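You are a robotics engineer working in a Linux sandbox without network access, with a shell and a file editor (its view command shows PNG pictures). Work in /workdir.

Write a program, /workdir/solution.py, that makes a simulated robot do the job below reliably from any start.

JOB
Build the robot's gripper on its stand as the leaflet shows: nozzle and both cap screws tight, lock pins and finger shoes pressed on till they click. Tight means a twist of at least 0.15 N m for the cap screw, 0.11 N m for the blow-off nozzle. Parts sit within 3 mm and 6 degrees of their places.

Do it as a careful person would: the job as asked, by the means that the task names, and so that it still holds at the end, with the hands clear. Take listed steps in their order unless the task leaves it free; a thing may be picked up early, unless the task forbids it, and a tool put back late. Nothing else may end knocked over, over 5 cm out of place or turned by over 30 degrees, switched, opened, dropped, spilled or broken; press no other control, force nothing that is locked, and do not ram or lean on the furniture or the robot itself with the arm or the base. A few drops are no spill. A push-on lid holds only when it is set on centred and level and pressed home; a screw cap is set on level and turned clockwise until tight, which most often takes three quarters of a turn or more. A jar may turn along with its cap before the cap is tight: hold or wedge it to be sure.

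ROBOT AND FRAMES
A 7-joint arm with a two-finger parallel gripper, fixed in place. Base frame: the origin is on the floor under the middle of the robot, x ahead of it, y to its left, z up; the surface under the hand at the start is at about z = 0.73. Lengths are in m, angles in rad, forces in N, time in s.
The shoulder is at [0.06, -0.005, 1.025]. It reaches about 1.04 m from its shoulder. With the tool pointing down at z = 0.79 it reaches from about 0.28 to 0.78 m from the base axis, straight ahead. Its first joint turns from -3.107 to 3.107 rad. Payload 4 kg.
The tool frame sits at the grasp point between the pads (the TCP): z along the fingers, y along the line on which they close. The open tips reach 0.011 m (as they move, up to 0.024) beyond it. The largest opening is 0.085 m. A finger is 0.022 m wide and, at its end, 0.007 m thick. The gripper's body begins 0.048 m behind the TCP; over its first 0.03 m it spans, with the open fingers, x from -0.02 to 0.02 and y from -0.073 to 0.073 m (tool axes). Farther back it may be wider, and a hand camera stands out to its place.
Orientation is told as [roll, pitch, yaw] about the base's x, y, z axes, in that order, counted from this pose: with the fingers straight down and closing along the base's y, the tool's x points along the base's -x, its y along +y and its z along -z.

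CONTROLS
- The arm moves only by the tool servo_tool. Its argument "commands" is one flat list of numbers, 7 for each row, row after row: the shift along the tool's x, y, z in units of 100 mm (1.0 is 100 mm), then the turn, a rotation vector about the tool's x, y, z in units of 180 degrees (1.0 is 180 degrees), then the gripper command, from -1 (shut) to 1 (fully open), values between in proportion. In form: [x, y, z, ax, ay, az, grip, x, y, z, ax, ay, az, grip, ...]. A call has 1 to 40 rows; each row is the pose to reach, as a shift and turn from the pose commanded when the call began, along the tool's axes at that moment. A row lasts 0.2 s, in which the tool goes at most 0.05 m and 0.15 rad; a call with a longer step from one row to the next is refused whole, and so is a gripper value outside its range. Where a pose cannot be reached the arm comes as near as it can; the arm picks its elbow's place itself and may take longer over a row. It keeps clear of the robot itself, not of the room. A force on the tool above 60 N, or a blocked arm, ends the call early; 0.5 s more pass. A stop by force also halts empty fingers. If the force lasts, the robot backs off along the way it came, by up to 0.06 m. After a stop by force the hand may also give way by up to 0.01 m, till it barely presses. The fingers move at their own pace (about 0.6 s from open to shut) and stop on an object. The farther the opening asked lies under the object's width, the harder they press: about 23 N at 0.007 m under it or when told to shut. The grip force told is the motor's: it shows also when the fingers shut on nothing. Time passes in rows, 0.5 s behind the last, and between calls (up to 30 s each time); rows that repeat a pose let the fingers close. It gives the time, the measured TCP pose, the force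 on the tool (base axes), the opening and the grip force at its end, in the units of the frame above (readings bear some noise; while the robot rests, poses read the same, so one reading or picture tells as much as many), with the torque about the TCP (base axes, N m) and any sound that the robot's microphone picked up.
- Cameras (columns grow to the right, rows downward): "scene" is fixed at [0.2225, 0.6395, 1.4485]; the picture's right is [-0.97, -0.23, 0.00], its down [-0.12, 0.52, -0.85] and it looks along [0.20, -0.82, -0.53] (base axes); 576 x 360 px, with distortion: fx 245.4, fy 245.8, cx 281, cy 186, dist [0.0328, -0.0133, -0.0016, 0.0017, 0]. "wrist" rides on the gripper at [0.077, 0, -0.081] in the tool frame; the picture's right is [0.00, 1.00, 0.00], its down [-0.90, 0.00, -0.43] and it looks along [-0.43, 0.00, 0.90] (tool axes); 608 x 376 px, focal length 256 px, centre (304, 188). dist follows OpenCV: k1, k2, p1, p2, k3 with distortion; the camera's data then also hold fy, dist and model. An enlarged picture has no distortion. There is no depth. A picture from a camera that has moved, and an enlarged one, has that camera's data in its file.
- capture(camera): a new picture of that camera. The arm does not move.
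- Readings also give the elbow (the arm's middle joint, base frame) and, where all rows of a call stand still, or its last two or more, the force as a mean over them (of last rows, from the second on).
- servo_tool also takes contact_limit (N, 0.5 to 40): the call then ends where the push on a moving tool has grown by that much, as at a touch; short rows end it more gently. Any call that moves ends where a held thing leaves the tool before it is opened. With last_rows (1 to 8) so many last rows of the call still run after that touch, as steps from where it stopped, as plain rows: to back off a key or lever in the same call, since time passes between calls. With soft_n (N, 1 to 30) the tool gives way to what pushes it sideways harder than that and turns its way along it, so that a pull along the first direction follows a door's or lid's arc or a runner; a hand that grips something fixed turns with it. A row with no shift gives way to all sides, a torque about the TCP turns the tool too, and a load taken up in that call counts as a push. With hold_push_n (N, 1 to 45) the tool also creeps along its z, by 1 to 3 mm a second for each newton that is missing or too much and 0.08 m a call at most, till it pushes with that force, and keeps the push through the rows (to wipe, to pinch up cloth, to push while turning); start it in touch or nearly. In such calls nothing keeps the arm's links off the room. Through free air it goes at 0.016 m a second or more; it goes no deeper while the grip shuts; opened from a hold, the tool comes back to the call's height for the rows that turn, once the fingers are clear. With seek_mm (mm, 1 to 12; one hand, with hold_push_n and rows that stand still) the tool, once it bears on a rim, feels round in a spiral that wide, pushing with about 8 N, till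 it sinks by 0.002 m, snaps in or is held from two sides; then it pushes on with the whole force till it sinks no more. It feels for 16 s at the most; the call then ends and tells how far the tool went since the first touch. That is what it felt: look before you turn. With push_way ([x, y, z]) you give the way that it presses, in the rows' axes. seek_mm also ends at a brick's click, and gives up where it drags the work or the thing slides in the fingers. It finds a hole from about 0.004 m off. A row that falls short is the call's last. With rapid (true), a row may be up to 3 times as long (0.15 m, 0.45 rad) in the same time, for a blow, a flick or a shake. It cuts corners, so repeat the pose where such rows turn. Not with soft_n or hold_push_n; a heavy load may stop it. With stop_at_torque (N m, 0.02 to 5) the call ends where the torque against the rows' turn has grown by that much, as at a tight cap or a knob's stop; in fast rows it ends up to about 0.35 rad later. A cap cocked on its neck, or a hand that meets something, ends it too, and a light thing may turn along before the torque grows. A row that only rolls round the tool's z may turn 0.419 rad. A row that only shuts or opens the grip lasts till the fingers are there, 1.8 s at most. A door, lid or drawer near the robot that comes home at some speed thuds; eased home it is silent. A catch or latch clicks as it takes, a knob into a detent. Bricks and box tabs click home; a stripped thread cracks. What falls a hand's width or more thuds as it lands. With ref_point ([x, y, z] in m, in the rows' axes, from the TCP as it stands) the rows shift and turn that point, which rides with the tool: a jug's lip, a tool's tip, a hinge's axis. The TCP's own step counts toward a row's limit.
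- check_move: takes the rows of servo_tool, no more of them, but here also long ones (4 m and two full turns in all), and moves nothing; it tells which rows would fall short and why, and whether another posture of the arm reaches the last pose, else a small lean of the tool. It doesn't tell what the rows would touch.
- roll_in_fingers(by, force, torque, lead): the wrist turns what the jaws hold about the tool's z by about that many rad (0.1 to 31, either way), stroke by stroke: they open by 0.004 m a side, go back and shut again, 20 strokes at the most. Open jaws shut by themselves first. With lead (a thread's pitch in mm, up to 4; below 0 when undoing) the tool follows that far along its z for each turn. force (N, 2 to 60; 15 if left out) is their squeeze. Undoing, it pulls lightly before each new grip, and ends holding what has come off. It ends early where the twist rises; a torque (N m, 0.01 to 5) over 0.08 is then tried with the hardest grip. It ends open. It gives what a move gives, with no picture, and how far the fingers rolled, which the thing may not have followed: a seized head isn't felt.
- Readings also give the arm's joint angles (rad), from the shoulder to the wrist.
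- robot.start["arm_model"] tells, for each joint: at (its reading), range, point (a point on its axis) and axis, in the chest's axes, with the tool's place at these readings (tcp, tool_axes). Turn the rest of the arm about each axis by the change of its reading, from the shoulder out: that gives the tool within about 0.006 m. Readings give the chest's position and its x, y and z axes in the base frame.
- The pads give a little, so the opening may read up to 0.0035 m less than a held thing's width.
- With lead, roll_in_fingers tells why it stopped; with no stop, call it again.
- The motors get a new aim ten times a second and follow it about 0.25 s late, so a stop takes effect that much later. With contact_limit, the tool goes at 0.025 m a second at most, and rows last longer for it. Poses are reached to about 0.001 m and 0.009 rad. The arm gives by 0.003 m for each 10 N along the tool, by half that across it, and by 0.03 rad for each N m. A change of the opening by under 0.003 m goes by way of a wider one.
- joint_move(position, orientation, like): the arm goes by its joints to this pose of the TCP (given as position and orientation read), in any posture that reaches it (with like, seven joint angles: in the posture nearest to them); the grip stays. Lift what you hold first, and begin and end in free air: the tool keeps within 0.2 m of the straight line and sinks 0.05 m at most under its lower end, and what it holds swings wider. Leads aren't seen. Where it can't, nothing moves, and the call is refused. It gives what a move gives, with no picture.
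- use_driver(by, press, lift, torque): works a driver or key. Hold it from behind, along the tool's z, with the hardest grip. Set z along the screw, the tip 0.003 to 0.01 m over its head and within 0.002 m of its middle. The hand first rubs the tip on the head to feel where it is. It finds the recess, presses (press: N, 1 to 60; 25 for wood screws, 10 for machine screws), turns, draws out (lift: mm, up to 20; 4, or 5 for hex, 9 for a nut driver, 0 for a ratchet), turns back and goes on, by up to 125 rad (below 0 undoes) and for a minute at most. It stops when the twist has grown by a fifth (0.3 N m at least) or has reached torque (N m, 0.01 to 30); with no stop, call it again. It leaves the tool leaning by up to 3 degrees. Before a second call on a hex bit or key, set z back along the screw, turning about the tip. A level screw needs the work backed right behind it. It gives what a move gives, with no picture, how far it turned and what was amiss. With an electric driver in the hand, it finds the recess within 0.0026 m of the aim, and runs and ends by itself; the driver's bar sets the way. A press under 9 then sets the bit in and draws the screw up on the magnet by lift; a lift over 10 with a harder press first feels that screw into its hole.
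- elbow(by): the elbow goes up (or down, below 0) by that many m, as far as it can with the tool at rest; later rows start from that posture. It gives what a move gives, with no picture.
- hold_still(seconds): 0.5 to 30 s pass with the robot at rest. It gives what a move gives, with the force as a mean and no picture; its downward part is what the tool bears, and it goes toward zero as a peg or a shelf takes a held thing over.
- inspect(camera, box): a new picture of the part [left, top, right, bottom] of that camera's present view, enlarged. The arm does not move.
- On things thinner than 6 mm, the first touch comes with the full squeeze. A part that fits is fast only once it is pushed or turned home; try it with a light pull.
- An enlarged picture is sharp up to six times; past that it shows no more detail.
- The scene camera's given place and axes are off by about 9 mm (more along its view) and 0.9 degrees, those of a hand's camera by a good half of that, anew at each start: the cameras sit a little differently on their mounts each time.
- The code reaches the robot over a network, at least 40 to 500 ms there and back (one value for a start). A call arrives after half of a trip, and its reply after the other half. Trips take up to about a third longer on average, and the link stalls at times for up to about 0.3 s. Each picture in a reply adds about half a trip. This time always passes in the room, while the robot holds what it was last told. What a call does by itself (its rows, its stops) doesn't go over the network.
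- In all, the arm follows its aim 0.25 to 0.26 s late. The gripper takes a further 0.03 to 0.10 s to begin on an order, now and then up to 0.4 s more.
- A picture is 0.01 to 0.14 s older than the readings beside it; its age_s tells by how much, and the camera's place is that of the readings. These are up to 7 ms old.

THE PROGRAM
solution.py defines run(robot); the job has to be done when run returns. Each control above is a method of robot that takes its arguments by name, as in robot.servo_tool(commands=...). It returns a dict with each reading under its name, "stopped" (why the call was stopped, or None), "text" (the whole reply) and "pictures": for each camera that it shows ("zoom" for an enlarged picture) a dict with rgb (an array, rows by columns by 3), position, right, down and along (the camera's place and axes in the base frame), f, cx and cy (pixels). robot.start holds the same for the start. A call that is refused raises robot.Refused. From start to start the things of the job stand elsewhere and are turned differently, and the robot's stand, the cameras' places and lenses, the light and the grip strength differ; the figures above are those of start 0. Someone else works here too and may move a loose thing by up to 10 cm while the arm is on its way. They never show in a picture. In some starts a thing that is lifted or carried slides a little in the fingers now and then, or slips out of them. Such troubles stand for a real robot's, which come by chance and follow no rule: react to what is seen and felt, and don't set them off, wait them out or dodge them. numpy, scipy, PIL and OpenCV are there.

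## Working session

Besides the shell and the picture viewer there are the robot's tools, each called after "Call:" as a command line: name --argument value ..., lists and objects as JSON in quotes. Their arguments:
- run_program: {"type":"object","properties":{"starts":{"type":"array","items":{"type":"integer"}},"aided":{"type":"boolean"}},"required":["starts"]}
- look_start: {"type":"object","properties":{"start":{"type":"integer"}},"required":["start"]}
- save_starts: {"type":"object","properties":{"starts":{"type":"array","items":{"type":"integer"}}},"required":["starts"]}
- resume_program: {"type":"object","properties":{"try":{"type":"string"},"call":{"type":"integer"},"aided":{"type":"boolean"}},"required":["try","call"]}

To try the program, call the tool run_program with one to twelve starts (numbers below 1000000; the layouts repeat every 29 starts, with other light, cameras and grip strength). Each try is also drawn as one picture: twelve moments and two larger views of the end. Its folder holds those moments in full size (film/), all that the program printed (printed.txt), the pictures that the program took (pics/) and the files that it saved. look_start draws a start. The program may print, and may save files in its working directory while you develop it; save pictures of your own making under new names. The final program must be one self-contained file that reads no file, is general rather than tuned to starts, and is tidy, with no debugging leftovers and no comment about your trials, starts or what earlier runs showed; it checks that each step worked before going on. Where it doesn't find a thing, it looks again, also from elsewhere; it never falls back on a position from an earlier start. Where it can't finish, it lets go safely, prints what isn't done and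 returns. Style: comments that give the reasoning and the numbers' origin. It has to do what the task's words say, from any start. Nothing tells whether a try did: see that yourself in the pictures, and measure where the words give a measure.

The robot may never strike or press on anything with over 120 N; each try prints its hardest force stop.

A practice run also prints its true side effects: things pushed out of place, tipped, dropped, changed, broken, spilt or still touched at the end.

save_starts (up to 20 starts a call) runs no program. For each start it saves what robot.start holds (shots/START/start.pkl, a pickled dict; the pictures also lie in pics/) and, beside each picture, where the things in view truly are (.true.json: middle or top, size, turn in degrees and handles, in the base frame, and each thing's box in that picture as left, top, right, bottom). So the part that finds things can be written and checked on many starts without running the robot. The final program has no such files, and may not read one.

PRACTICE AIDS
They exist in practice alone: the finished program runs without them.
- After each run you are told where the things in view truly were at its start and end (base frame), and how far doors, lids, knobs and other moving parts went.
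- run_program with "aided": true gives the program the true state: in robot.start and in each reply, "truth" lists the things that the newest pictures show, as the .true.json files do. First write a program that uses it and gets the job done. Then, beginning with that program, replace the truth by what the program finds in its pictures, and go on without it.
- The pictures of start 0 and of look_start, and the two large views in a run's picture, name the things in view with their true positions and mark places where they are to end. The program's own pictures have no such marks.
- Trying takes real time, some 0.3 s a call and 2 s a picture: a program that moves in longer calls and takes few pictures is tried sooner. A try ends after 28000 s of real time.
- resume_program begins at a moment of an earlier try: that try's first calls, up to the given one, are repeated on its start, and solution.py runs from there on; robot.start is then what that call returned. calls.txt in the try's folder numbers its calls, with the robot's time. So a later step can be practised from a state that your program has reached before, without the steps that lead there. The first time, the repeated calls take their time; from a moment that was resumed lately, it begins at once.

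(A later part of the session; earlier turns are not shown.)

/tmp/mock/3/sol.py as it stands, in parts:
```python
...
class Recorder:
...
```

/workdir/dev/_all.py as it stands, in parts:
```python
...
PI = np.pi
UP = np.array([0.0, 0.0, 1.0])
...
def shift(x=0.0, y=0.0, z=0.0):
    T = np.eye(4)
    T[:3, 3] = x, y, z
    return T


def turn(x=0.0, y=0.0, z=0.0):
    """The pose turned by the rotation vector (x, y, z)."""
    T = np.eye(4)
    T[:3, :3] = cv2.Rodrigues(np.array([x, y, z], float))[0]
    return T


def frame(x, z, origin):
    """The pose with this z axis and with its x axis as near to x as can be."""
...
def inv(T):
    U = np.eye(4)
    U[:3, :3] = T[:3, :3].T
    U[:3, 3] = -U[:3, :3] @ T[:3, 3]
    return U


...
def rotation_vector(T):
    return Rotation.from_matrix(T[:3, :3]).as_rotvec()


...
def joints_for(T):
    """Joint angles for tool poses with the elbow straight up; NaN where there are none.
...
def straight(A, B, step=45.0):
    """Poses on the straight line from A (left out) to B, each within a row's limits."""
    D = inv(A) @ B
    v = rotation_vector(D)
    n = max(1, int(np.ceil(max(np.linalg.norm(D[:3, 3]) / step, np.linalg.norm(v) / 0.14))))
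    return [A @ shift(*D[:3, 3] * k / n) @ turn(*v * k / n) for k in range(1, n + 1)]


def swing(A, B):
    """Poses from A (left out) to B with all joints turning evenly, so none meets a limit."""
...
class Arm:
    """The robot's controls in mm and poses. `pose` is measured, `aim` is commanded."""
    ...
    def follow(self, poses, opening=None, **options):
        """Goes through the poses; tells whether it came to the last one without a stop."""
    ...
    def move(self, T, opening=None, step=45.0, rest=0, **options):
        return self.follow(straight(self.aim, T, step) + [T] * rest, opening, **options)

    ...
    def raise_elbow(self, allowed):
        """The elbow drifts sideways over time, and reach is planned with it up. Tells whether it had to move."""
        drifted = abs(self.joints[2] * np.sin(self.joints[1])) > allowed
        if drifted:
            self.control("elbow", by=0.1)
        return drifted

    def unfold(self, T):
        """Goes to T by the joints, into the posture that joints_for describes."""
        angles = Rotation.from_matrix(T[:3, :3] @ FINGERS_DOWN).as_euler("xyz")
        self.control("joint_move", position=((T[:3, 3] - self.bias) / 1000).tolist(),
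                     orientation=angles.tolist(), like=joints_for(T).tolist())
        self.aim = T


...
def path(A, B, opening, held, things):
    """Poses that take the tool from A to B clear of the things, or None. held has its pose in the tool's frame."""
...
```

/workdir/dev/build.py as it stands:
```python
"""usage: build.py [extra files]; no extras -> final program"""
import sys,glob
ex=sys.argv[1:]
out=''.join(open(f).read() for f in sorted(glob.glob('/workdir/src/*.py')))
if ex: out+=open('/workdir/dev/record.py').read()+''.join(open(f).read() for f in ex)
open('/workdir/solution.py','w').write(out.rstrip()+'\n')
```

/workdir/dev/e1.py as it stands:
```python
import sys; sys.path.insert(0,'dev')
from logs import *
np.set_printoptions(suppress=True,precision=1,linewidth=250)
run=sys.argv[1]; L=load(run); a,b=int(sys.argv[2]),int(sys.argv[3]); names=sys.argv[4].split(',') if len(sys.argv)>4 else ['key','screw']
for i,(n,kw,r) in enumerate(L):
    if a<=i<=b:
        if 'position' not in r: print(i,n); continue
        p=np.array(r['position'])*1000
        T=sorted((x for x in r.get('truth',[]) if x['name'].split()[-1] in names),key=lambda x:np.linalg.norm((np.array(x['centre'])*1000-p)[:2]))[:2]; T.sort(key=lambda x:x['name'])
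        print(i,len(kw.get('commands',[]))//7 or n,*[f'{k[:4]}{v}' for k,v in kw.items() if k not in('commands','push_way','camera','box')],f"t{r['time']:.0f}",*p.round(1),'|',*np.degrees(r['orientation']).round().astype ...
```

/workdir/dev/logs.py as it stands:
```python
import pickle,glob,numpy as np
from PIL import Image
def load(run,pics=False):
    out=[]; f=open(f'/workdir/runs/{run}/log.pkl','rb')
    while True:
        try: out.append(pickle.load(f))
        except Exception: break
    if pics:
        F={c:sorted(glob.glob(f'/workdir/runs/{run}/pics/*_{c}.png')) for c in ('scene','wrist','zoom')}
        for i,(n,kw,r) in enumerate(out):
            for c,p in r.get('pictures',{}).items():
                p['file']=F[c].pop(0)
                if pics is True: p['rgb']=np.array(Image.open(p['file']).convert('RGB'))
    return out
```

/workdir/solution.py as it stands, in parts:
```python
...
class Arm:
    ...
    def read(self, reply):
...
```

View /workdir/runs/023_start2/film.png

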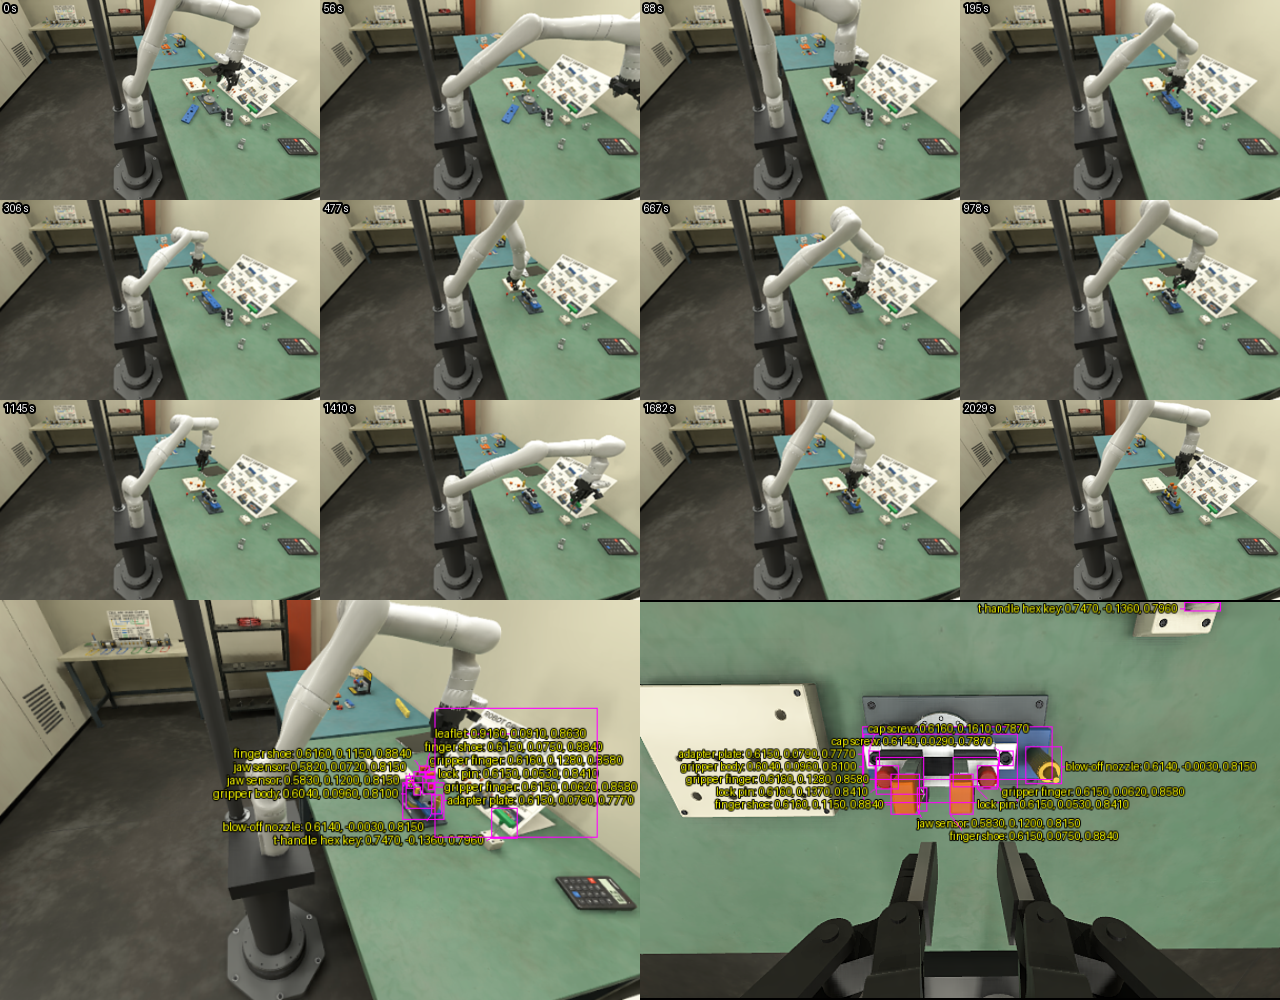

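View /workdir/start0/pics/000_scene.png

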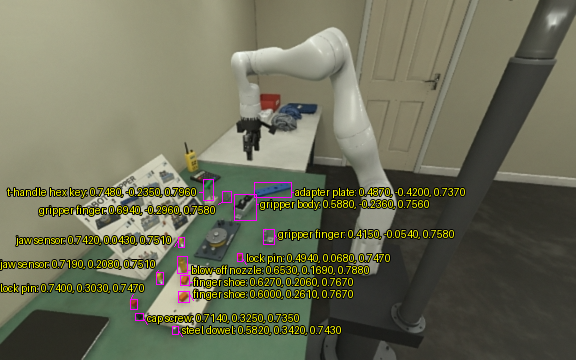

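```bash
cd /workdir; cat runs/023_start2/printed.txt; ls; ls shots/0 shots/0/pics; python3 -c "
import json;d=json.load(open('shots/0/pics/000_wrist.true.json'));print(str(d)[:1500])"
```

```text
Trouble with tightening the screws: the key does not go into the screw.
870 calls, cpu 175
dev
pics
runs
shots
solution.py
src
start0
shots/0:
pics
start.pkl

shots/0/pics:
000_scene.json
000_scene.png
000_scene.true.json
000_wrist.json
000_wrist.png
000_wrist.true.json
{'time_s': 0.0, 'things': [{'name': 'adapter plate', 'centre': [0.487, -0.42, 0.737], 'size': [0.193, 0.054, 0.014], 'yaw': 37.0, 'tilt': 0, 'foot_top_z': [0.73, 0.744], 'box': [82, 39, 215, 171]}, {'name': 'gripper body', 'centre': [0.588, -0.236, 0.756], 'size': [0.156, 0.066, 0.053], 'yaw': 81.0, 'tilt': 0, 'foot_top_z': [0.73, 0.783], 'box': [234, 150, 332, 201]}, {'name': 'steel dowel', 'centre': [0.593, 0.122, 0.743], 'size': [0.01, 0.01, 0.026], 'yaw': 72.0, 'tilt': 0, 'foot_top_z': [0.73, 0.756], 'box': [496, 174, 513, 185]}, {'name': 'jaw sensor', 'centre': [0.719, 0.208, 0.751], 'size': [0.016, 0.018, 0.043], 'yaw': -109.0, 'tilt': 0, 'foot_top_z': [0.73, 0.773], 'box': [521, 237, 546, 257]}, {'name': 'gripper finger', 'centre': [0.415, -0.054, 0.758], 'size': [0.038, 0.024, 0.056], 'yaw': 178.0, 'tilt': 0, 'foot_top_z': [0.73, 0.786], 'box': [400, 39, 434, 72]}, {'name': 'steel dowel', 'centre': [0.582, 0.342, 0.743], 'size': [0.01, 0.01, 0.026], 'yaw': 19.0, 'tilt': 0, 'foot_top_z': [0.73, 0.756]}, {'name': 'jaw sensor', 'centre': [0.742, 0.043, 0.751], 'size': [0.016, 0.018, 0.043], 'yaw': 175.0, 'tilt': 0, 'foot_top_z': [0.73, 0.773], 'box': [429, 247, 447, 263]}, {'name': 'gripper finger', 'centre': [0.694, -0.296, 0.758], 'size': [0.038, 0.024, 0.056], 'yaw': -95.0, 'tilt': 0, 'foot_top_z': [0.73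, 0.786], 'box': [240, 221, 262, 251]}, {'name': 'cap screw', 'centre': [0.714, 0.325, 0.735], 'size': [0.013, 0.013, 0.026], 'yaw': -142.0, 'tilt': 79, 'foot_top_z': 
```

```bash
cd /workdir; cat > dev/t_air.py <<'EOF'

def run(robot):
    np.set_printoptions(suppress=True, precision=1)
    REC = Recorder(robot); arm = Arm(REC); out = open('trace.txt', 'w')
    def log(*a): out.write(' '.join(str(x) for x in a) + '\n'); out.flush()
    REC.log = log
    arm.unfold(frame((-1, 0, 0), -UP, (560, -100, 1000)))
    k = int(robot.start['position'][0] * 1e4) % 1
    for lean, point in CASES:
        held = inv(shift(0, 0, 114) @ turn(z=PI / 2) @ turn(y=np.radians(lean) + PI)); point = np.array(point, float)
        def key_at(yaw, rise): return shift(*point + rise * UP) @ turn(z=yaw) @ inv(held)
        yaws = np.arange(0, 2 * PI, 0.01); q7 = joints_for(np.array([key_at(y, 0) for y in yaws]))[:, 6]
        mid = yaws[np.nanargmin(abs(q7))]
        ok = np.isfinite(q7)
        # the far side, where q7 wraps
        two = np.r_[ok, ok]; i0 = np.nanargmin(abs(q7)); hi = i0 + two[i0:].argmin(); lo = i0 + len(ok) - two[:i0 + len(ok) + 1][::-1].argmin()
        wrap = (hi + lo) / 2 * 0.01
        last = wrap - 2 * PI - 0.035; first = last + 0.07 + 2 * PI
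        log('== lean', lean, point, 'ok share', ok.mean().round(2), 'mid', mid, 'first', first)
        def note(tag, rise):
            tip = (arm.pose @ held)[:3, 3] - point - rise * UP
            log(f'  {tag:8s} t{REC.t:.0f}', tip, 'deg', np.degrees(rotation_vector(arm.pose @ inv(arm.aim))), 'q', np.degrees(arm.joints).round().astype(int), arm.stopped[:50])
        def arc(a, b, rise, step=0.135): return [key_at(y, rise) for y in np.linspace(a, b, 2 + int(abs(a - b) / step))[1:]]
        arm.follow(swing(arm.aim, key_at(mid, 40)) + [key_at(mid, 40)] * 2); arm.raise_elbow(0.1)
        arm.follow(straight(arm.aim, key_at(mid, 6)) + arc(mid, first, 6) + [key_at(first, 6)] * 2); note('start', 6)
        for n in range(2):
            z = -1.25 * n
            arm.move(key_at(first, z - 4), step=1.2, contact_limit=4); note('poke', z - 4)
            arm.follow(arc(first, last, z - 4), stop_at_torque=0.12); note('end', z - 4)
            arm.follow(straight(arm.aim, key_at(last + 0.07, z - 4)) + [key_at(last + 0.07, z - 4)]); note('relaxed', z - 4)
            arm.follow(straight(arm.aim, key_at(last + 0.07, z + 6), 4) + arc(last + 0.07, first, z + 6) + [key_at(first, z + 6)] * 2); note('start', z + 6)
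        arm.follow(straight(arm.aim, key_at(first, 6)) + arc(first, mid, 6)); note('mid', 6)
import os
CASES = [(8, (615, -60, 815)), (-15, (500, -100, 815)), (22, (700, -100, 815))]
EOF
python3 dev/build.py dev/t_air.py
```

```text
(no output)
```

Call:
run_program --starts '[0]' --aided true

```text
start 0: the program crashed; ended at 0 s after 1 calls; force stops 0; side effects: none; picture: runs/024_start0/film.png
truly, at the start (base frame, m): adapter plate middle [0.487, -0.42, 0.737], turned 37.0 degrees; gripper body middle [0.588, -0.236, 0.756], turned 81.0 degrees; steel dowel middle [0.593, 0.122, 0.743], turned 72.0 degrees; jaw sensor middle [0.719, 0.208, 0.751], turned -109.0 degrees; gripper finger middle [0.415, -0.054, 0.758], turned 178.0 degrees; steel dowel middle [0.582, 0.342, 0.743], turned 19.0 degrees; jaw sensor middle [0.742, 0.043, 0.751], turned 175.0 degrees; gripper finger middle [0.694, -0.296, 0.758], turned -95.0 degrees; cap screw middle [0.714, 0.325, 0.735], turned -142.0 degrees; lock pin middle [0.74, 0.303, 0.747], turned 100.0 degrees; finger shoe middle [0.6, 0.261, 0.767], turned -24.0 degrees; cap screw middle [0.637, -0.078, 0.753], turned 95.0 degrees; lock pin middle [0.494, 0.068, 0.747], turned 143.0 degrees; finger shoe middle [0.627, 0.206, 0.767], turned -177.0 degrees; blow-off nozzle middle [0.653, 0.169, 0.788], turned -90.0 degrees; t-handle hex key middle [0.748, -0.235, 0.796], turned -90.0 degrees
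truly, at the end (base frame, m): adapter plate middle [0.487, -0.42, 0.737], turned 37.0 degrees; gripper body middle [0.588, -0.236, 0.756], turned 81.0 degrees; steel dowel middle [0.593, 0.122, 0.743], turned 72.0 degrees; jaw sensor middle [0.719, 0.208, 0.751], turned -109.0 degrees; gripper finger middle [0.415, -0.054, 0.758], turned 178.0 degrees; steel dowel middle [0.582, 0.342, 0.743], turned 19.0 degrees; jaw sensor middle [0.742, 0.043, 0.751], turned 175.0 degrees; gripper finger middle [0.694, -0.296, 0.758], turned -95.0 degrees; cap screw middle [0.714, 0.325, 0.735], turned -142.0 degrees; lock pin middle [0.74, 0.303, 0.747], turned 100.0 degrees; finger shoe middle [0.6, 0.261, 0.767], turned -24.0 degrees; cap screw middle [0.637, -0.078, 0.753], turned 95.0 degrees; lock pin middle [0.494, 0.068, 0.747], turned 143.0 degrees; finger shoe middle [0.627, 0.206, 0.767], turned -177.0 degrees; blow-off nozzle middle [0.653, 0.169, 0.788], turned -90.0 degrees; t-handle hex key middle [0.748, -0.235, 0.796], turned -90.0 degrees
Traceback (most recent call last):
  File "solution.py", line 1950, in run
    arm.unfold(frame((-1, 0, 0), -UP, (560, -100, 1000)))
    ~~~~~~~~~~^^^^^^^^^^^^^^^^^^^^^^^^^^^^^^^^^^^^^^^^^^^
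  File "solution.py", line 217, in unfold
    self.control("joint_move", position=((T[:3, 3] - self.bias) / 1000).tolist(),
    ~~~~~~~~~~~~^^^^^^^^^^^^^^^^^^^^^^^^^^^^^^^^^^^^^^^^^^^^^^^^^^^^^^^^^^^^^^^^^
  File "solution.py", line 169, in control
    self.read(getattr(self.robot, name)(**arguments))
              ~~~~~~~~~~~~~~~~~~~~~~~~~^^^^^^^^^^^^^
  File "solution.py", line 1939, in call
    try: r = getattr(s.r, name)(**kw)
             ~~~~~~~~~~~~~~~~~~^^^^^^
Refused: NaN is not a number from -17.4533 to 17.4533
```

```bash
cd /workdir; sed -i 's/arm.unfold(frame((-1, 0, 0), -UP, (560, -100, 1000)))/arm.unfold(frame((1, 0, 0), -UP, (560, -100, 1000)))/' dev/t_air.py; python3 dev/build.py dev/t_air.py; python3 - <<'EOF'
exec(open('/workdir/solution.py').read())
print(joints_for(frame((1, 0, 0), -UP, (560, -100, 1000))))
EOF
```

```text
[-0.19739556  0.51328862 -0.          1.3208847  -0.          1.30741934
  0.19739556]
```

Call:
run_program --starts '[0]' --aided true

```text
start 0: the program crashed; ended at 147 s after 35 calls; force stops 0; side effects: none; picture: runs/025_start0/film.png
truly, at the start (base frame, m): adapter plate middle [0.487, -0.42, 0.737], turned 37.0 degrees; gripper body middle [0.588, -0.236, 0.756], turned 81.0 degrees; steel dowel middle [0.593, 0.122, 0.743], turned 72.0 degrees; jaw sensor middle [0.719, 0.208, 0.751], turned -109.0 degrees; gripper finger middle [0.415, -0.054, 0.758], turned 178.0 degrees; steel dowel middle [0.582, 0.342, 0.743], turned 19.0 degrees; jaw sensor middle [0.742, 0.043, 0.751], turned 175.0 degrees; gripper finger middle [0.694, -0.296, 0.758], turned -95.0 degrees; cap screw middle [0.714, 0.325, 0.735], turned -142.0 degrees; lock pin middle [0.74, 0.303, 0.747], turned 100.0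 degrees; finger shoe middle [0.6, 0.261, 0.767], turned -24.0 degrees; cap screw middle [0.637, -0.078, 0.753], turned 95.0 degrees; lock pin middle [0.494, 0.068, 0.747], turned 143.0 degrees; finger shoe middle [0.627, 0.206, 0.767], turned -177.0 degrees; blow-off nozzle middle [0.653, 0.169, 0.788], turned -90.0 degrees; t-handle hex key middle [0.748, -0.235, 0.796], turned -90.0 degrees
truly, at the end (base frame, m): adapter plate middle [0.487, -0.42, 0.737], turned 37.0 degrees; gripper body middle [0.588, -0.236, 0.756], turned 81.0 degrees; jaw sensor middle [0.719, 0.208, 0.751], turned -109.0 degrees; gripper finger middle [0.415, -0.054, 0.758], turned 178.0 degrees; steel dowel middle [0.582, 0.342, 0.743], turned 19.0 degrees; jaw sensor middle [0.742, 0.043, 0.751], turned 175.0 degrees; gripper finger middle [0.694, -0.296, 0.758], turned -95.0 degrees; cap screw middle [0.714, 0.325, 0.735], turned -142.0 degrees; lock pin middle [0.74, 0.303, 0.747], turned 100.0 degrees; finger shoe middle [0.6, 0.261, 0.767], turned -24.0 degrees; cap screw middle [0.637, -0.078, 0.753], turned 95.0 degrees; lock pin middle [0.494, 0.068, 0.747], turned 143.0 degrees; finger shoe middle [0.627, 0.206, 0.767], turned -177.0 degrees; blow-off nozzle middle [0.653, 0.169, 0.788], turned -90.0 degrees; t-handle hex key middle [0.748, -0.235, 0.796], turned -90.0 degrees; leaflet middle [0.875, 0.002, 0.863], turned -90.0 degrees
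Traceback (most recent call last):
  File "solution.py", line 1972, in run
    arm.follow(arc(first, last, z - 4), stop_at_torque=0.12); note('end', z - 4)
    ~~~~~~~~~~^^^^^^^^^^^^^^^^^^^^^^^^^^^^^^^^^^^^^^^^^^^^^^
  File "solution.py", line 179, in follow
    self.read(self.robot.servo_tool(commands=[float(x) for x in np.ravel(rows)], **options))
              ~~~~~~~~~~~~~~~~~~~~~^^^^^^^^^^^^^^^^^^^^^^^^^^^^^^^^^^^^^^^^^^^^^^^^^^^^^^^^
  File "solution.py", line 1939, in call
    try: r = getattr(s.r, name)(**kw)
             ~~~~~~~~~~~~~~~~~~^^^^^^
Refused: row 1 steps farther than a row can; nothing moved
```

```bash
cd /workdir; cat runs/025_start0/trace.txt | cut -c1-220
```

```text
== lean 8 [615. -60. 815.] ok share 0.86 mid 1.46 first 4.640000000000001
  start    t16 [0.3 0.2 0.1] deg [ 0.1 -0.1 -0.2] q [-23  51 -42  59  30  88 164] 
  poke     t19 [-0.1 -0.1  0.6] deg [ 0.1 -0.1 -0.2] q [-24  52 -42  60  30  86 163] 
  end      t30 [-0.8 -0.1  0. ] deg [-0.3  0.1 -0.1] q [  14   50   46   62  -31   87 -162] 
  relaxed  t31 [-0.2 -0.4  0.7] deg [-0.3  0.1  0. ] q [  13   50   45   62  -30   87 -159] 
  start    t42 [-0.5  0.4 -0.2] deg [-0.1  0.  -0. ] q [-23  51 -41  59  29  87 164] 
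  poke     t45 [-0.1 -0.1  0.5] deg [ 0.  0. -0.] q [-23  51 -41  60  29  86 164] 
  end      t56 [ 0.2 -0.1  0.1] deg [ 0.   0.1 -0.1] q [  14   51   47   62  -32   88 -161] 
  relaxed  t57 [-0.1 -0.  -0.2] deg [ 0.1  0.2 -0.2] q [  13   50   46   62  -31   87 -158] 
  start    t68 [ 0.1 -0.3 -0.1] deg [-0.3  0.   0.1] q [-22  51 -40  59  28  87 164] 
  mid      t74 [0.2 0.1 0.2] deg [ 0.1 -0.  -0.3] q [-5 33  3 82 -2 57  1] 
== lean -15 [ 500. -100.  815.] ok share 0.92 mid 1.35 first 4.525
  start    t82 [0.3 0.1 0.4] deg [-0.  -0.1 -0. ] q [-45  22 -42 110  25  40 159] 
  poke     t85 [-0.2 -0.2 -0.4] deg [-0.  -0.  -0.1] q [-44  23 -41 111  26  38 158] 
  end      t96 [-0.1  0.2  0.2] deg [-0.  -0.1 -0.3] q [  27   23   54  113  -32   41 -151] 
  relaxed  t96 [ 0.3 -0.8  0.2] deg [-0.1 -0.1 -0.1] q [  25   23   52  113  -32   41 -146] 
  start    t108 [-0.5  0.2  0.4] deg [-0.1 -0.  -0.1] q [-43  22 -39 110  23  40 161] 
  poke     t111 [ 0.8 -0.5  0.3] deg [-0.1 -0.  -0.2] q [-42  23 -38 111  24  38 160] 
  end      t122 [-0.   0.7  0.5] deg [ 0.1  0.1 -0.1] q [  28   25   56  113  -34   42 -149] 
  relaxed  t122 [-0.1 -0.5  0.1] deg [ 0.   0.1 -0.1] q [  26   24   54  113  -34   42 -145] 
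  start    t134 [ 0.2 -0.3  1. ] deg [-0.1 -0.2 -0. ] q [-41  21 -36 110  21  39 163] 
  mid      t140 [ 0.4 -0.6 -0.4] deg [-0.1 -0.1  0. ] q [-7 36 10 79 -5 80  5] 
== lean 22 [ 700. -100.  815.] ok share 0.63 mid 1.42 first 4.59
   . servo_tool {} | out of reach, approached as far as the arm can: row 17 (row 17: joint 4, 6 at its end (1 is at the shoulder); short by 0.0 m and 0.07 rad) 
  start    t146 [ 0.4  0.6 -0.3] deg [0. 0. 0.] q [-19  72 -24   7   3 112 118] 
   . servo_tool {'contact_limit': 4} | out of reach, approached as far as the arm can: row 1 (row 1: joint 4, 6 at its end (1 is at the shoulder); short by 0.001 m and 0.122 rad) 
  poke     t147 [0.5 0.8 9.6] deg [0. 0. 0.] q [-18  74 -24   2   4 116 119] 
   . servo_tool {'stop_at_torque': 0.12} |  row 1 steps farther than a row can; nothing moved
```

```bash
cd /workdir; cat > dev/e5.py <<'EOF'
import sys; sys.path.insert(0,'dev')
from logs import *
from scipy.spatial.transform import Rotation as Ro
np.set_printoptions(suppress=True,precision=2,linewidth=250)
FD=np.diag([-1.,1,-1])
def P(r):
    T=np.eye(4); T[:3,3]=np.array(r['position'])*1000; T[:3,:3]=Ro.from_euler('xyz',r['orientation']).as_matrix()@FD; return T
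L=load('025_start0'); C=None
for i,(n,kw,r) in enumerate(L[:34]):
    if 'position' not in r: continue
    if n=='joint_move':
        C=np.eye(4); C[:3,3]=np.array(kw['position'])*1000; C[:3,:3]=Ro.from_euler('xyz',kw['orientation']).as_matrix()@FD
    if n=='elbow': print('elbow'); C=P(r)
    if n=='servo_tool':
        row=np.array(kw['commands'][-7:]); D=np.eye(4); D[:3,3]=row[:3]*100; D[:3,:3]=Ro.from_rotvec(row[3:6]*np.pi).as_matrix(); C0=C; C=C@D; M=P(r)
        e=M[:3,3]-C[:3,3]; w=Ro.from_matrix(M[:3,:3]@C[:3,:3].T).as_rotvec()
        print(i,len(kw['commands'])//7,'cmd',C[:3,3],'meas',M[:3,3],'err',e,np.degrees(w),'row',row[:3]*100,'err in start axes',e@C0[:3,:3])
EOF
python3 dev/e5.py
```

```text
2 6 cmd [615. -60. 969.] meas [614.8 -59.8 968.7] err [-0.2  0.2 -0.3] [0.04 0.32 0.01] row [ 55. -40.  31.] err in start axes [-0.2 -0.2  0.3]
3 27 cmd [615. -60. 935.] meas [615.1 -60.  935.1] err [0.1 0.  0.1] [ 0.11 -0.1  -0.17] row [-4.73 -0.   33.67] err in start axes [ 0.11 -0.01 -0.09]
4 9 cmd [615. -60. 925.] meas [614.7 -60.3 925.6] err [-0.3 -0.3  0.6] [ 0.11 -0.1  -0.17] row [-1.39  0.    9.9 ] err in start axes [ 0.36 -0.32 -0.56]
5 40 cmd [615. -60. 925.] meas [614.9 -59.9 924.7] err [-0.1  0.1 -0.3] [0.14 0.03 0.07] row [0. 0. 0.] err in start axes [0.06 0.09 0.31]
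6 8 cmd [615. -60. 925.] meas [614.4 -59.6 925. ] err [-0.6  0.4  0. ] [-0.27  0.12 -0.11] row [ 0. -0.  0.] err in start axes [0.05 0.72 0.01]
7 2 cmd [615. -60. 925.] meas [615.  -59.8 925.7] err [-0.   0.2  0.7] [-0.28  0.1   0.01] row [0. 0. 0.] err in start axes [ 0.13  0.2  -0.69]
8 40 cmd [615. -60. 935.] meas [614.1 -61.2 934.8] err [-0.9 -1.2 -0.2] [-0.1   0.04  0.02] row [ 1.39 -0.   -9.9 ] err in start axes [ 0.78 -1.26  0.31]
9 12 cmd [615. -60. 935.] meas [614.6 -59.4 934.8] err [-0.4  0.6 -0.2] [-0.11  0.03 -0.02] row [0. 0. 0.] err in start axes [ 0.62 -0.3   0.29]
10 10 cmd [615.   -60.   923.75] meas [614.9 -60.1 924.2] err [-0.1  -0.1   0.45] [ 0.    0.02 -0.04] row [-1.57  0.   11.14] err in start axes [ 0.15 -0.11 -0.43]
11 40 cmd [615.   -60.   923.75] meas [615.6 -59.5 924. ] err [0.6  0.5  0.25] [-0.29 -0.06  0.01] row [0. 0. 0.] err in start axes [-0.52  0.54 -0.33]
12 8 cmd [615.   -60.   923.75] meas [615.4 -60.1 923.8] err [ 0.4  -0.1   0.05] [ 0.01  0.08 -0.15] row [ 0. -0.  0.] err in start axes [-0.16 -0.38 -0.07]
13 2 cmd [615.   -60.   923.75] meas [615.3 -60.3 923.5] err [ 0.3  -0.3  -0.25] [ 0.13  0.18 -0.17] row [0. 0. 0.] err in start axes [-0.37 -0.25  0.2 ]
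14 40 cmd [615.   -60.   933.75] meas [615.3 -59.7 933.8] err [0.3  0.3  0.05] [0.02 0.   0.13] row [ 1.39 -0.   -9.9 ] err in start axes [-0.27  0.32 -0.09]
15 12 cmd [615.   -60.   933.75] meas [615.2 -59.7 933.6] err [ 0.2   0.3  -0.15] [-0.28  0.04  0.12] row [0. 0. 0.] err in start axes [0.24 0.25 0.19]
16 25 cmd [615. -60. 935.] meas [615.1 -60.1 935.2] err [ 0.1 -0.1  0.2] [ 0.11 -0.03 -0.32] row [ 0.17  0.   -1.24] err in start axes [-0.08 -0.09 -0.21]
17 8 cmd [ 500. -100.  969.] meas [500.1 -99.6 969.3] err [0.1 0.4 0.3] [-0.11  0.04  0.27] row [-104.07   52.47  -48.96] err in start axes [ 0.1  -0.41 -0.29]
18 27 cmd [ 500. -100.  935.] meas [500.1 -99.9 935.4] err [0.1 0.1 0.4] [-0.02 -0.12 -0.04] row [ 8.8   0.   32.84] err in start axes [-0.03 -0.12 -0.41]
19 9 cmd [ 500. -100.  925.] meas [ 499.8 -100.2  924.6] err [-0.2 -0.2 -0.4] [-0.   -0.01 -0.15] row [2.59 0.   9.66] err in start axes [ 0.26 -0.23  0.35]
20 40 cmd [ 500. -100.  925.] meas [ 499.9 -100.   925.7] err [-0.1  0.   0.7] [ 0.09  0.07 -0.28] row [ 0. -0.  0.] err in start axes [-0.09 -0.02 -0.7 ]
21 8 cmd [ 500. -100.  925.] meas [499.8 -99.8 925.2] err [-0.2  0.2  0.2] [-0.02 -0.07 -0.26] row [0. 0. 0.] err in start axes [-0.06  0.28 -0.19]
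22 2 cmd [ 500. -100.  925.] meas [ 500.1 -100.5  925.2] err [ 0.1 -0.5  0.2] [-0.13 -0.1  -0.12] row [0. 0. 0.] err in start axes [-0.27 -0.46 -0.14]
23 40 cmd [ 500. -100.  935.] meas [499.9 -99.8 934.9] err [-0.1  0.2 -0.1] [-0.02  0.22  0.3 ] row [-2.59  0.   -9.66] err in start axes [0.16 0.18 0.06]
24 12 cmd [ 500. -100.  935.] meas [499.4 -99.6 935.4] err [-0.6  0.4  0.4] [-0.12 -0.05 -0.06] row [0. 0. 0.] err in start axes [ 0.31 -0.58 -0.5 ]
25 10 cmd [ 500.   -100.    923.75] meas [ 500.7 -100.3  924. ] err [ 0.7  -0.3   0.25] [-0.12 -0.05 -0.18] row [ 2.91  0.   10.87] err in start axes [-0.78 -0.16 -0.05]
26 40 cmd [ 500.   -100.    923.75] meas [ 499.8 -100.3  923.5] err [-0.2  -0.3  -0.25] [0.09 0.07 0.  ] row [0. 0. 0.] err in start axes [ 0.2  -0.33  0.21]
27 8 cmd [ 500.   -100.    923.75] meas [500.1 -99.6 924.2] err [0.1  0.4  0.45] [ 0.13  0.07 -0.12] row [0. 0. 0.] err in start axes [-0.46  0.21 -0.34]
28 2 cmd [ 500.   -100.    923.75] meas [ 500.1 -100.5  923.8] err [ 0.1  -0.5   0.05] [ 0.02  0.1  -0.15] row [0. 0. 0.] err in start axes [-0.23 -0.46  0.01]
29 40 cmd [ 500.   -100.    933.75] meas [ 499.7 -100.1  934. ] err [-0.3  -0.1   0.25] [0.09 0.23 0.01] row [-2.59  0.   -9.66] err in start axes [ 0.2  -0.15 -0.31]
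30 12 cmd [ 500.   -100.    933.75] meas [ 499.9 -100.   934.7] err [-0.1   0.    0.95] [-0.14 -0.16 -0.01] row [0. 0. 0.] err in start axes [-0.24 -0.1  -0.92]
31 25 cmd [ 500. -100.  935.] meas [ 500.2 -100.3  934.6] err [ 0.2 -0.3 -0.4] [-0.13 -0.08  0.04] row [-0.32  0.   -1.21] err in start axes [-0.14 -0.26  0.45]
32 10 cmd [ 700. -100.  969.] meas [699.9 -99.7 969.3] err [-0.1  0.3  0.3] [-0.   -0.    0.07] row [179.7  -43.8  -83.35] err in start axes [-0.24 -0.27 -0.25]
33 27 cmd [ 700. -100.  935.] meas [699.8 -99.4 934.7] err [-0.2  0.6 -0.3] [  0.14  -0.27 -64.71] row [-12.74  -0.    31.52] err in start axes [-0.38 -0.56  0.17]
```

```bash
cd /workdir; cat > dev/e6.py <<'EOF'
import sys; sys.path.insert(0,'dev')
from logs import *
np.set_printoptions(suppress=True,precision=2,linewidth=250)
for run in sys.argv[1:]:
    L=load(run)
    for i,(n,kw,r) in enumerate(L):
        if kw.get('stop_at_torque')==0.24:
            print(run,end=' ')
            for j in range(i-2,i+1):
                r=L[j][2]; S=[x for x in r['truth'] if x['name'].endswith('screw')]; p=np.array(r['position'])
                s=min(S,key=lambda x:np.linalg.norm((np.array(x['centre'])-p)[:2])); d=p-s['centre']; F=np.array(r['contact_force'])
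                tz=r['wrist_torque'][2]+d[0]*F[1]-d[1]*F[0]
                row=[l.split('row')[1].split(';')[0][:9] for l in r['text'].split('\n') if 'stopped in row' in l]
                print(f"| key {np.degrees(r['orientation'][2]):.0f} scr {s['yaw']:.0f} z{s['centre'][2]*1000:.0f} tz {r['wrist_torque'][2]:.2f}/{tz:.2f}",*row,end=' ')
            print()
print(L[i][2]['text'])
EOF
python3 dev/e6.py 023_start0 023_start1 023_start2 023_start6 023_start9 023_start10 023_start16 023_start20 023_start26 | cut -c1-250; python3 - <<'EOF'
import sys; sys.path.insert(0,'/workdir/dev')
from logs import *
L=load('023_start2')
for i,(n,kw,r) in enumerate(L):
    if kw.get('stop_at_torque')==0.24: print(r['text']); print(L[i+1][2]['text']); break
for i,(n,kw,r) in enumerate(L):
    if n=='roll_in_fingers': print(r['text'][:400])
EOF
```

```text
023_start0 | key 84 scr 116 z787 tz -0.01/-0.01  28: the  | key 88 scr 116 z787 tz 0.02/0.02 | key 76 scr 115 z787 tz 0.09/0.09  12: the  
023_start0 | key 102 scr 163 z787 tz 0.00/-0.00  30: the  | key 106 scr 163 z787 tz -0.04/-0.04 | key 94 scr 162 z787 tz 0.03/0.03  13: the  
023_start1 | key 77 scr -10 z787 tz -0.02/-0.02  29: the  | key 81 scr -10 z787 tz -0.01/-0.01 | key 70 scr -12 z787 tz 0.09/0.09  12: the  
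023_start1 | key 42 scr -134 z787 tz -0.01/-0.01  32: the  | key 46 scr -134 z787 tz 0.01/0.01 | key 36 scr -136 z787 tz 0.14/0.14  11: the  
023_start2 | key 58 scr -89 z787 tz -0.02/-0.02  32: the  | key 62 scr -89 z787 tz -0.03/-0.03 | key 49 scr -92 z787 tz 0.15/0.15  13: the  
023_start2 | key 44 scr 166 z787 tz -0.03/-0.03  32: the  | key 47 scr 166 z787 tz 0.00/-0.00 | key 36 scr 165 z787 tz 0.07/0.07  12: the  
023_start6 | key 67 scr -80 z787 tz -0.01/-0.01  30: the  | key 71 scr -80 z787 tz 0.00/0.00 | key 60 scr -81 z787 tz 0.09/0.09  11: the  
023_start6 | key 64 scr -143 z787 tz -0.01/-0.01  29: the  | key 68 scr -143 z787 tz 0.01/0.01 | key 58 scr -144 z787 tz 0.05/0.05  11: the  
023_start9 | key 39 scr -168 z787 tz -0.01/-0.01  32: the  | key 43 scr -168 z787 tz 0.01/0.01 | key 32 scr -170 z787 tz 0.10/0.10  11: the  
023_start10 | key 35 scr 129 z787 tz 0.04/0.04  32: the  | key 39 scr 129 z787 tz 0.03/0.03 | key 27 scr 125 z787 tz 0.11/0.11  12: the  
023_start16 | key -98 scr -67 z787 tz -0.02/-0.02  6: the t | key -94 scr -67 z787 tz -0.01/-0.01 | key -105 scr -67 z787 tz 0.09/0.09  12: the  
023_start20 | key -142 scr 70 z787 tz 0.01/0.01  3: the t | key -138 scr 70 z787 tz 0.03/0.03 | key -149 scr 69 z787 tz 0.05/0.05  12: the  
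023_start20 | key 23 scr -5 z787 tz -0.01/-0.01  32: the  | key 27 scr -5 z787 tz -0.04/-0.04 | key 16 scr -6 z787 tz 0.09/0.09  12: the  
023_start26 | key 92 scr -56 z787 tz -0.01/-0.01  26: the  | key 96 scr -56 z787 tz 0.02/0.02 | key 85 scr -57 z787 tz 0.08/0.08  12: the  
023_start26 | key 65 scr 98 z787 tz 0.02/0.02  28: the  | key 69 scr 98 z787 tz 0.01/0.01 | key 58 scr 97 z787 tz 0.09/0.09  11: the  
5.08 times; it has an f, cx and cy of its own
time: 924.7
position: [0.6166, 0.1619, 0.9127]
orientation: [-0.003, 0.136, 0.854]
contact_force: [-0.8, -0.6, -0.6]
wrist_torque: [0.0, 0.01, 0.15]
gripper_width: 0.0719
grip_force: 23.9
joint angles: [0.672, 0.941, 0.876, 1.035, -0.567, 1.506, -2.241]
elbow: [0.3332, 0.2093, 1.2691]
joints allow a turn about the tool's z of: [0.873, -5.934]
chest position: [-0.0001, 0.0001, 1.0248]
chest axes: [[1.0, 0.0, 0.0], [0.0, 1.0, 0.0], [0.0, 0.0, 1.0]]
stopped in row 13: the torque grew by the amount asked; the commanded pose is now the measured one
time: 927.2
position: [0.6158, 0.1618, 0.9411]
orientation: [-0.008, 0.147, 0.923]
contact_force: [-0.7, -0.1, -0.6]
wrist_torque: [0.0, -0.03, 0.03]
gripper_width: 0.0719
grip_force: 23.6
joint angles: [0.67, 0.913, 0.873, 0.988, -0.529, 1.562, -2.197]
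elbow: [0.3284, 0.2023, 1.2771]
joints allow a turn about the tool's z of: [1.047, -5.934]
chest position: [-0.0001, 0.0001, 1.0248]
chest axes: [[1.0, 0.0, 0.0], [0.0, 1.0, 0.0], [0.0, 0.0, 1.0]]
time: 1545.2
position: [0.6156, -0.0031, 0.8466]
orientation: [-0.002, -0.002, -0.188]
contact_force: [0.1, -0.2, 0.4]
mean force: [-0.14, 0.11, -0.02]
wrist_torque: [0.01, -0.02, 0.01]
gripper_width: 0.0295
grip_force: 0.1
joint angles: [0.426, 0.881, 0.827, 1.405, -0.672, 1.145, -2.834]
elbow: [0.3624, 0.1287, 1.2891]
chest position: [-0.0001, 0.0001, 1.0248]
chest axes: [[1.0, 0.0, 0.0], [0.0, 
time: 1595.9
position: [0.6146, -0.0017, 0.845]
orientation: [-0.002, 0.005, 0.86]
contact_force: [0.0, -0.7, 0.2]
mean force: [0.07, 0.15, -0.29]
wrist_torque: [-0.01, 0.03, -0.03]
gripper_width: 0.0295
grip_force: 0.1
joint angles: [0.307, 0.817, 0.569, 1.4, -0.461, 1.059, -1.937]
elbow: [0.3533, 0.0851, 1.31]
chest position: [-0.0001, 0.0001, 1.0248]
chest axes: [[1.0, 0.0, 0.0], [0.0, 1.0, 0.0
```

```bash
cd /workdir; python3 - <<'EOF'
import sys,re,collections; sys.path.insert(0,'/workdir/dev')
from logs import *
C=collections.Counter()
for run in ('023_start2','023_start9','023_start13','023_start16'):
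    for n,kw,r in load(run):
        if r.get('stopped'): C[(n,tuple(k for k in kw if k not in('commands','push_way')),re.sub(r'[\d.]+','#',r['stopped']))]+=1
for k,v in C.most_common(): print(v,k)
EOF
python3 - <<'EOF'
# after a contact stop: does the commanded pose keep the row's line or take the measured pose?
import sys; sys.path.insert(0,'/workdir/dev')
from logs import *
from scipy.spatial.transform import Rotation as Ro
np.set_printoptions(suppress=True,precision=2,linewidth=250)
FD=np.diag([-1.,1,-1])
def P(r):
    T=np.eye(4); T[:3,3]=np.array(r['position'])*1000; T[:3,:3]=Ro.from_euler('xyz',r['orientation']).as_matrix()@FD; return T
def D(row):
    row=np.array(row); D=np.eye(4); D[:3,3]=row[:3]*100; D[:3,:3]=Ro.from_rotvec(row[3:6]*np.pi).as_matrix(); return D
out=[]
for run in ('023_start2','023_start6','023_start0','023_start20','023_start26','023_start1'):
    L=[x for x in load(run) if x[0] not in('inspect','capture') and 'position' in x[2]]
    for i in range(2,len(L)-2):
        a,b,c=L[i-1:i+2]
        if b[1].get('contact_limit') in(4,2,3,7) and b[2]['stopped'] and c[0]=='servo_tool' and not c[2]['stopped']:
            e=np.degrees(Ro.from_matrix(P(b[2])[:3,:3]@P(a[2])[:3,:3].T).as_rotvec())
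            f=np.degrees(Ro.from_matrix((P(c[2])@np.linalg.inv(D(c[1]['commands'][-7:])))[:3,:3]@P(a[2])[:3,:3].T).as_rotvec())
            g=(P(b[2])-P(a[2]))[:2,3]; h=(P(c[2])@np.linalg.inv(D(c[1]['commands'][-7:]))-P(a[2]))[:2,3]
            if 'hold_push_n' not in c[1] and 'stop_at_torque' not in c[1]: out.append(np.r_[e,f,g,h])
o=np.array(out); print(len(o))
for k in range(3): print('rot',np.polyfit(o[:,k],o[:,3+k],1),o[:,k].std(),o[:,3+k].std())
for k in range(2): print('xy',np.polyfit(o[:,6+k],o[:,8+k],1),o[:,6+k].std(),o[:,8+k].std())
EOF
```

```text
139 ('servo_tool', ('contact_limit',), "stopped in row #: the force on the tool changed by as much as was asked; the commanded pose now lies on the row's line, as far along as the tool got")
8 ('servo_tool', ('stop_at_torque',), 'stopped in row #: the torque grew by the amount asked; the commanded pose is now the measured one')
3 ('servo_tool', ('hold_push_n', 'seek_mm'), 'stopped in row #: it sank and bears again, or is held from two sides; the commanded pose is now the measured one')
1 ('roll_in_fingers', ('by', 'force', 'torque', 'lead'), 'the twist at the wrist rose to the torque asked for')
1 ('servo_tool', (), 'stopped in row #: the force on the tool passed its limit at # N (the readings are from after the stop); the commanded pose is now the measured one')
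1 ('servo_tool', ('stop_at_torque',), 'stopped in row #: the held thing left the tool; the commanded pose is now the measured one')
25
rot [0.78 0.01] 0.19175237492231767 0.1888245390488181
rot [ 0.99 -0.02] 0.14581044814501676 0.16541842489821892
rot [ 0.82 -0.04] 0.15902295424968357 0.1891715526520295
xy [1.21 0.22] 0.5034918072819102 0.8824873936776642
xy [ 0.78 -0.13] 0.5485107109255021 0.6326325947973314
```

```bash
cd /workdir; python3 dev/e1.py 023_start6 434 466 screw | cut -c1-170; python3 - <<'EOF'
import sys,glob; sys.path.insert(0,'/workdir/dev')
from logs import *
n=0
for d in sorted(glob.glob('/workdir/runs/0[012]*')):
    try: L=load(d.split('/')[-1])
    except Exception: continue
    k=[(r.get('stopped'),r.get('refused')) for nm,kw,r in L if 'stop_at_torque' in kw and 'hold_push_n' in kw]
    if k: print(d,len(k),k[:2])
for nm,kw,r in load('025_start0')[2:12]: print([l for l in r['text'].split('\n') if 'allow' in l])
EOF
```

```text
434 32 stop0.12 t1044 614.7 -20.9 913.6 | 0 9 30 F -3 1 2 w72.2  | screw 615 -21 789 y-173 t0 | screw 616 111 787 y-80 t0
435 36 t1052 615.1 -22.3 922.9 | 1 9 -86 F 0 0 0 w72.2  | screw 615 -21 789 y-171 t0 | screw 615 111 787 y-80 t0
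436 3 t1053 615.0 -22.6 919.0 | 1 9 -86 F 0 1 -1 w72.2  | screw 615 -21 789 y-171 t0 | screw 615 111 787 y-80 t0
437 3 t1054 613.2 -22.8 921.0 | 1 9 -86 F 0 0 0 w72.2  | screw 615 -21 789 y-171 t0 | screw 615 111 787 y-80 t0
438 9 cont4 t1057 613.7 -21.4 913.8 | 1 10 -86 F 2 1 0 w72.2 STOP | screw 615 -21 789 y-171 t0 | screw 615 111 787 y-80 t0
439 32 stop0.12 t1064 614.4 -21.6 912.8 | 1 10 30 F -1 2 2 w72.2  | screw 613 -21 789 y-53 t0 | screw 616 111 787 y-81 t0
440 36 t1072 613.2 -23.1 923.6 | 0 9 -87 F 0 0 0 w72.2  | screw 613 -21 789 y-53 t0 | screw 616 111 787 y-81 t0
441 3 t1073 613.6 -23.2 920.5 | 0 9 -87 F -1 0 -1 w72.2  | screw 613 -21 789 y-53 t0 | screw 616 111 787 y-81 t0
442 3 t1075 614.9 -22.2 919.4 | 0 9 -87 F 0 0 -1 w72.2  | screw 613 -21 789 y-53 t0 | screw 616 111 787 y-81 t0
443 9 cont4 t1077 615.3 -22.2 917.9 | 0 9 -87 F 1 0 1 w72.2 STOP | screw 613 -21 789 y-53 t0 | screw 616 111 787 y-81 t0
444 4 hold5 t1078 615.5 -22.4 917.8 | 0 9 -87 F 0 0 5 w72.2  | screw 613 -21 789 y-53 t0 | screw 616 111 787 y-81 t0
445 9 hold5 t1081 615.8 -22.8 917.8 | 0 9 -86 F -2 0 4 w72.2  | screw 613 -21 788 y-53 t0 | screw 616 111 787 y-81 t0
446 2 t1082 615.7 -23.2 920.7 | 0 9 -86 F 0 0 0 w72.2  | screw 613 -21 788 y-53 t0 | screw 616 111 787 y-81 t0
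447 3 t1083 613.4 -23.2 917.8 | 0 9 -86 F 0 0 1 w72.2  | screw 613 -21 788 y-53 t0 | screw 616 111 787 y-81 t0
448 3 t1084 614.5 -22.1 919.6 | 0 9 -86 F 0 0 0 w72.2  | screw 613 -21 788 y-53 t0 | screw 616 111 787 y-81 t0
449 9 cont4 t1086 616.4 -21.2 917.8 | 0 9 -86 F 0 -1 1 w72.2 STOP | screw 613 -21 788 y-53 t0 | screw 616 111 787 y-81 t0
450 4 hold5 t1088 616.4 -21.1 917.7 | 0 9 -86 F -1 0 5 w72.2  | screw 613 -21 788 y-53 t0 | screw 616 111 787 y-81 t0
451 9 hold5 t1090 616.3 -21.5 917.7 | 0 9 -87 F -1 2 5 w72.2  | screw 613 -21 788 y-58 t0 | screw 616 111 787 y-81 t0
452 2 t1091 615.9 -21.0 920.5 | 0 9 -87 F 0 0 -1 w72.2  | screw 613 -21 788 y-58 t0 | screw 616 111 787 y-81 t0
453 22 t1097 651.1 355.0 886.8 | 0 10 -150 F 0 1 0 w72.2  | screw 616 111 787 y-81 t0 | screw 613 -21 788 y-58 t0
454 17 cont2 t1100 650.7 355.7 874.3 | 0 10 -150 F 0 0 1 w72.2 STOP | screw 616 111 787 y-81 t0 | screw 613 -21 788 y-58 t0
455 4 hold2 t1101 650.7 355.7 874.3 | 0 10 -150 F 0 0 3 w72.2  | screw 616 111 787 y-81 t0 | screw 613 -21 788 y-58 t0
456 3 t1102 652.3 355.5 898.0 | 0 9 -150 F 1 -1 0 w72.2  | screw 616 111 787 y-81 t0 | screw 613 -21 788 y-58 t0
457 inspect
458 22 t1108 615.0 -21.7 936.3 | 0 10 -86 F 0 0 0 w72.2  | screw 613 -21 788 y-58 t0 | screw 616 111 787 y-81 t0
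459 5 t1110 614.0 -21.8 920.6 | 0 10 -86 F 0 0 -1 w72.2  | screw 613 -21 788 y-58 t0 | screw 616 111 787 y-81 t0
460 3 t1111 615.2 -23.0 920.5 | 0 10 -86 F 0 0 -1 w72.2  | screw 613 -21 788 y-58 t0 | screw 616 111 787 y-81 t0
461 9 cont4 t1113 615.0 -23.1 915.9 | -1 10 -86 F 0 -1 -1 w72.2 STOP | screw 613 -21 788 y-58 t0 | screw 616 111 787 y-81 t0
462 4 hold5 t1115 615.1 -23.6 913.0 | -1 11 -86 F -4 1 6 w72.2  | screw 614 -21 788 y-58 t0 | screw 616 111 787 y-81 t0
463 32 stop0.12 t1122 614.9 -20.5 911.7 | 0 10 30 F -3 0 5 w72.2  | screw 615 -21 788 y66 t0 | screw 615 111 787 y-80 t0
464 36 t1130 615.1 -22.8 919.4 | 1 10 -86 F 0 -1 -1 w72.2  | screw 615 -21 788 y70 t0 | screw 615 111 787 y-80 t0
465 3 t1131 614.1 -22.4 916.1 | 1 10 -86 F 0 1 2 w72.2  | screw 615 -21 788 y70 t0 | screw 615 111 787 y-80 t0
466 3 t1132 613.9 -23.4 920.4 | 1 10 -86 F 0 0 -1 w72.2  | screw 615 -21 788 y70 t0 | screw 615 111 787 y-80 t0
["joints allow a turn about the tool's z of: [3.665, -3.665]"]
["joints allow a turn about the tool's z of: [6.283, -0.349]"]
["joints allow a turn about the tool's z of: [6.283, -0.349]"]
["joints allow a turn about the tool's z of: [1.396, -5.585]"]
["joints allow a turn about the tool's z of: [0.349, -6.283]"]
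["joints allow a turn about the tool's z of: [0.349, -6.283]"]
["joints allow a turn about the tool's z of: [5.411, -1.745]"]
["joints allow a turn about the tool's z of: [6.283, -0.349]"]
["joints allow a turn about the tool's z of: [6.283, -0.349]"]
["joints allow a turn about the tool's z of: [1.396, -5.585]"]
```

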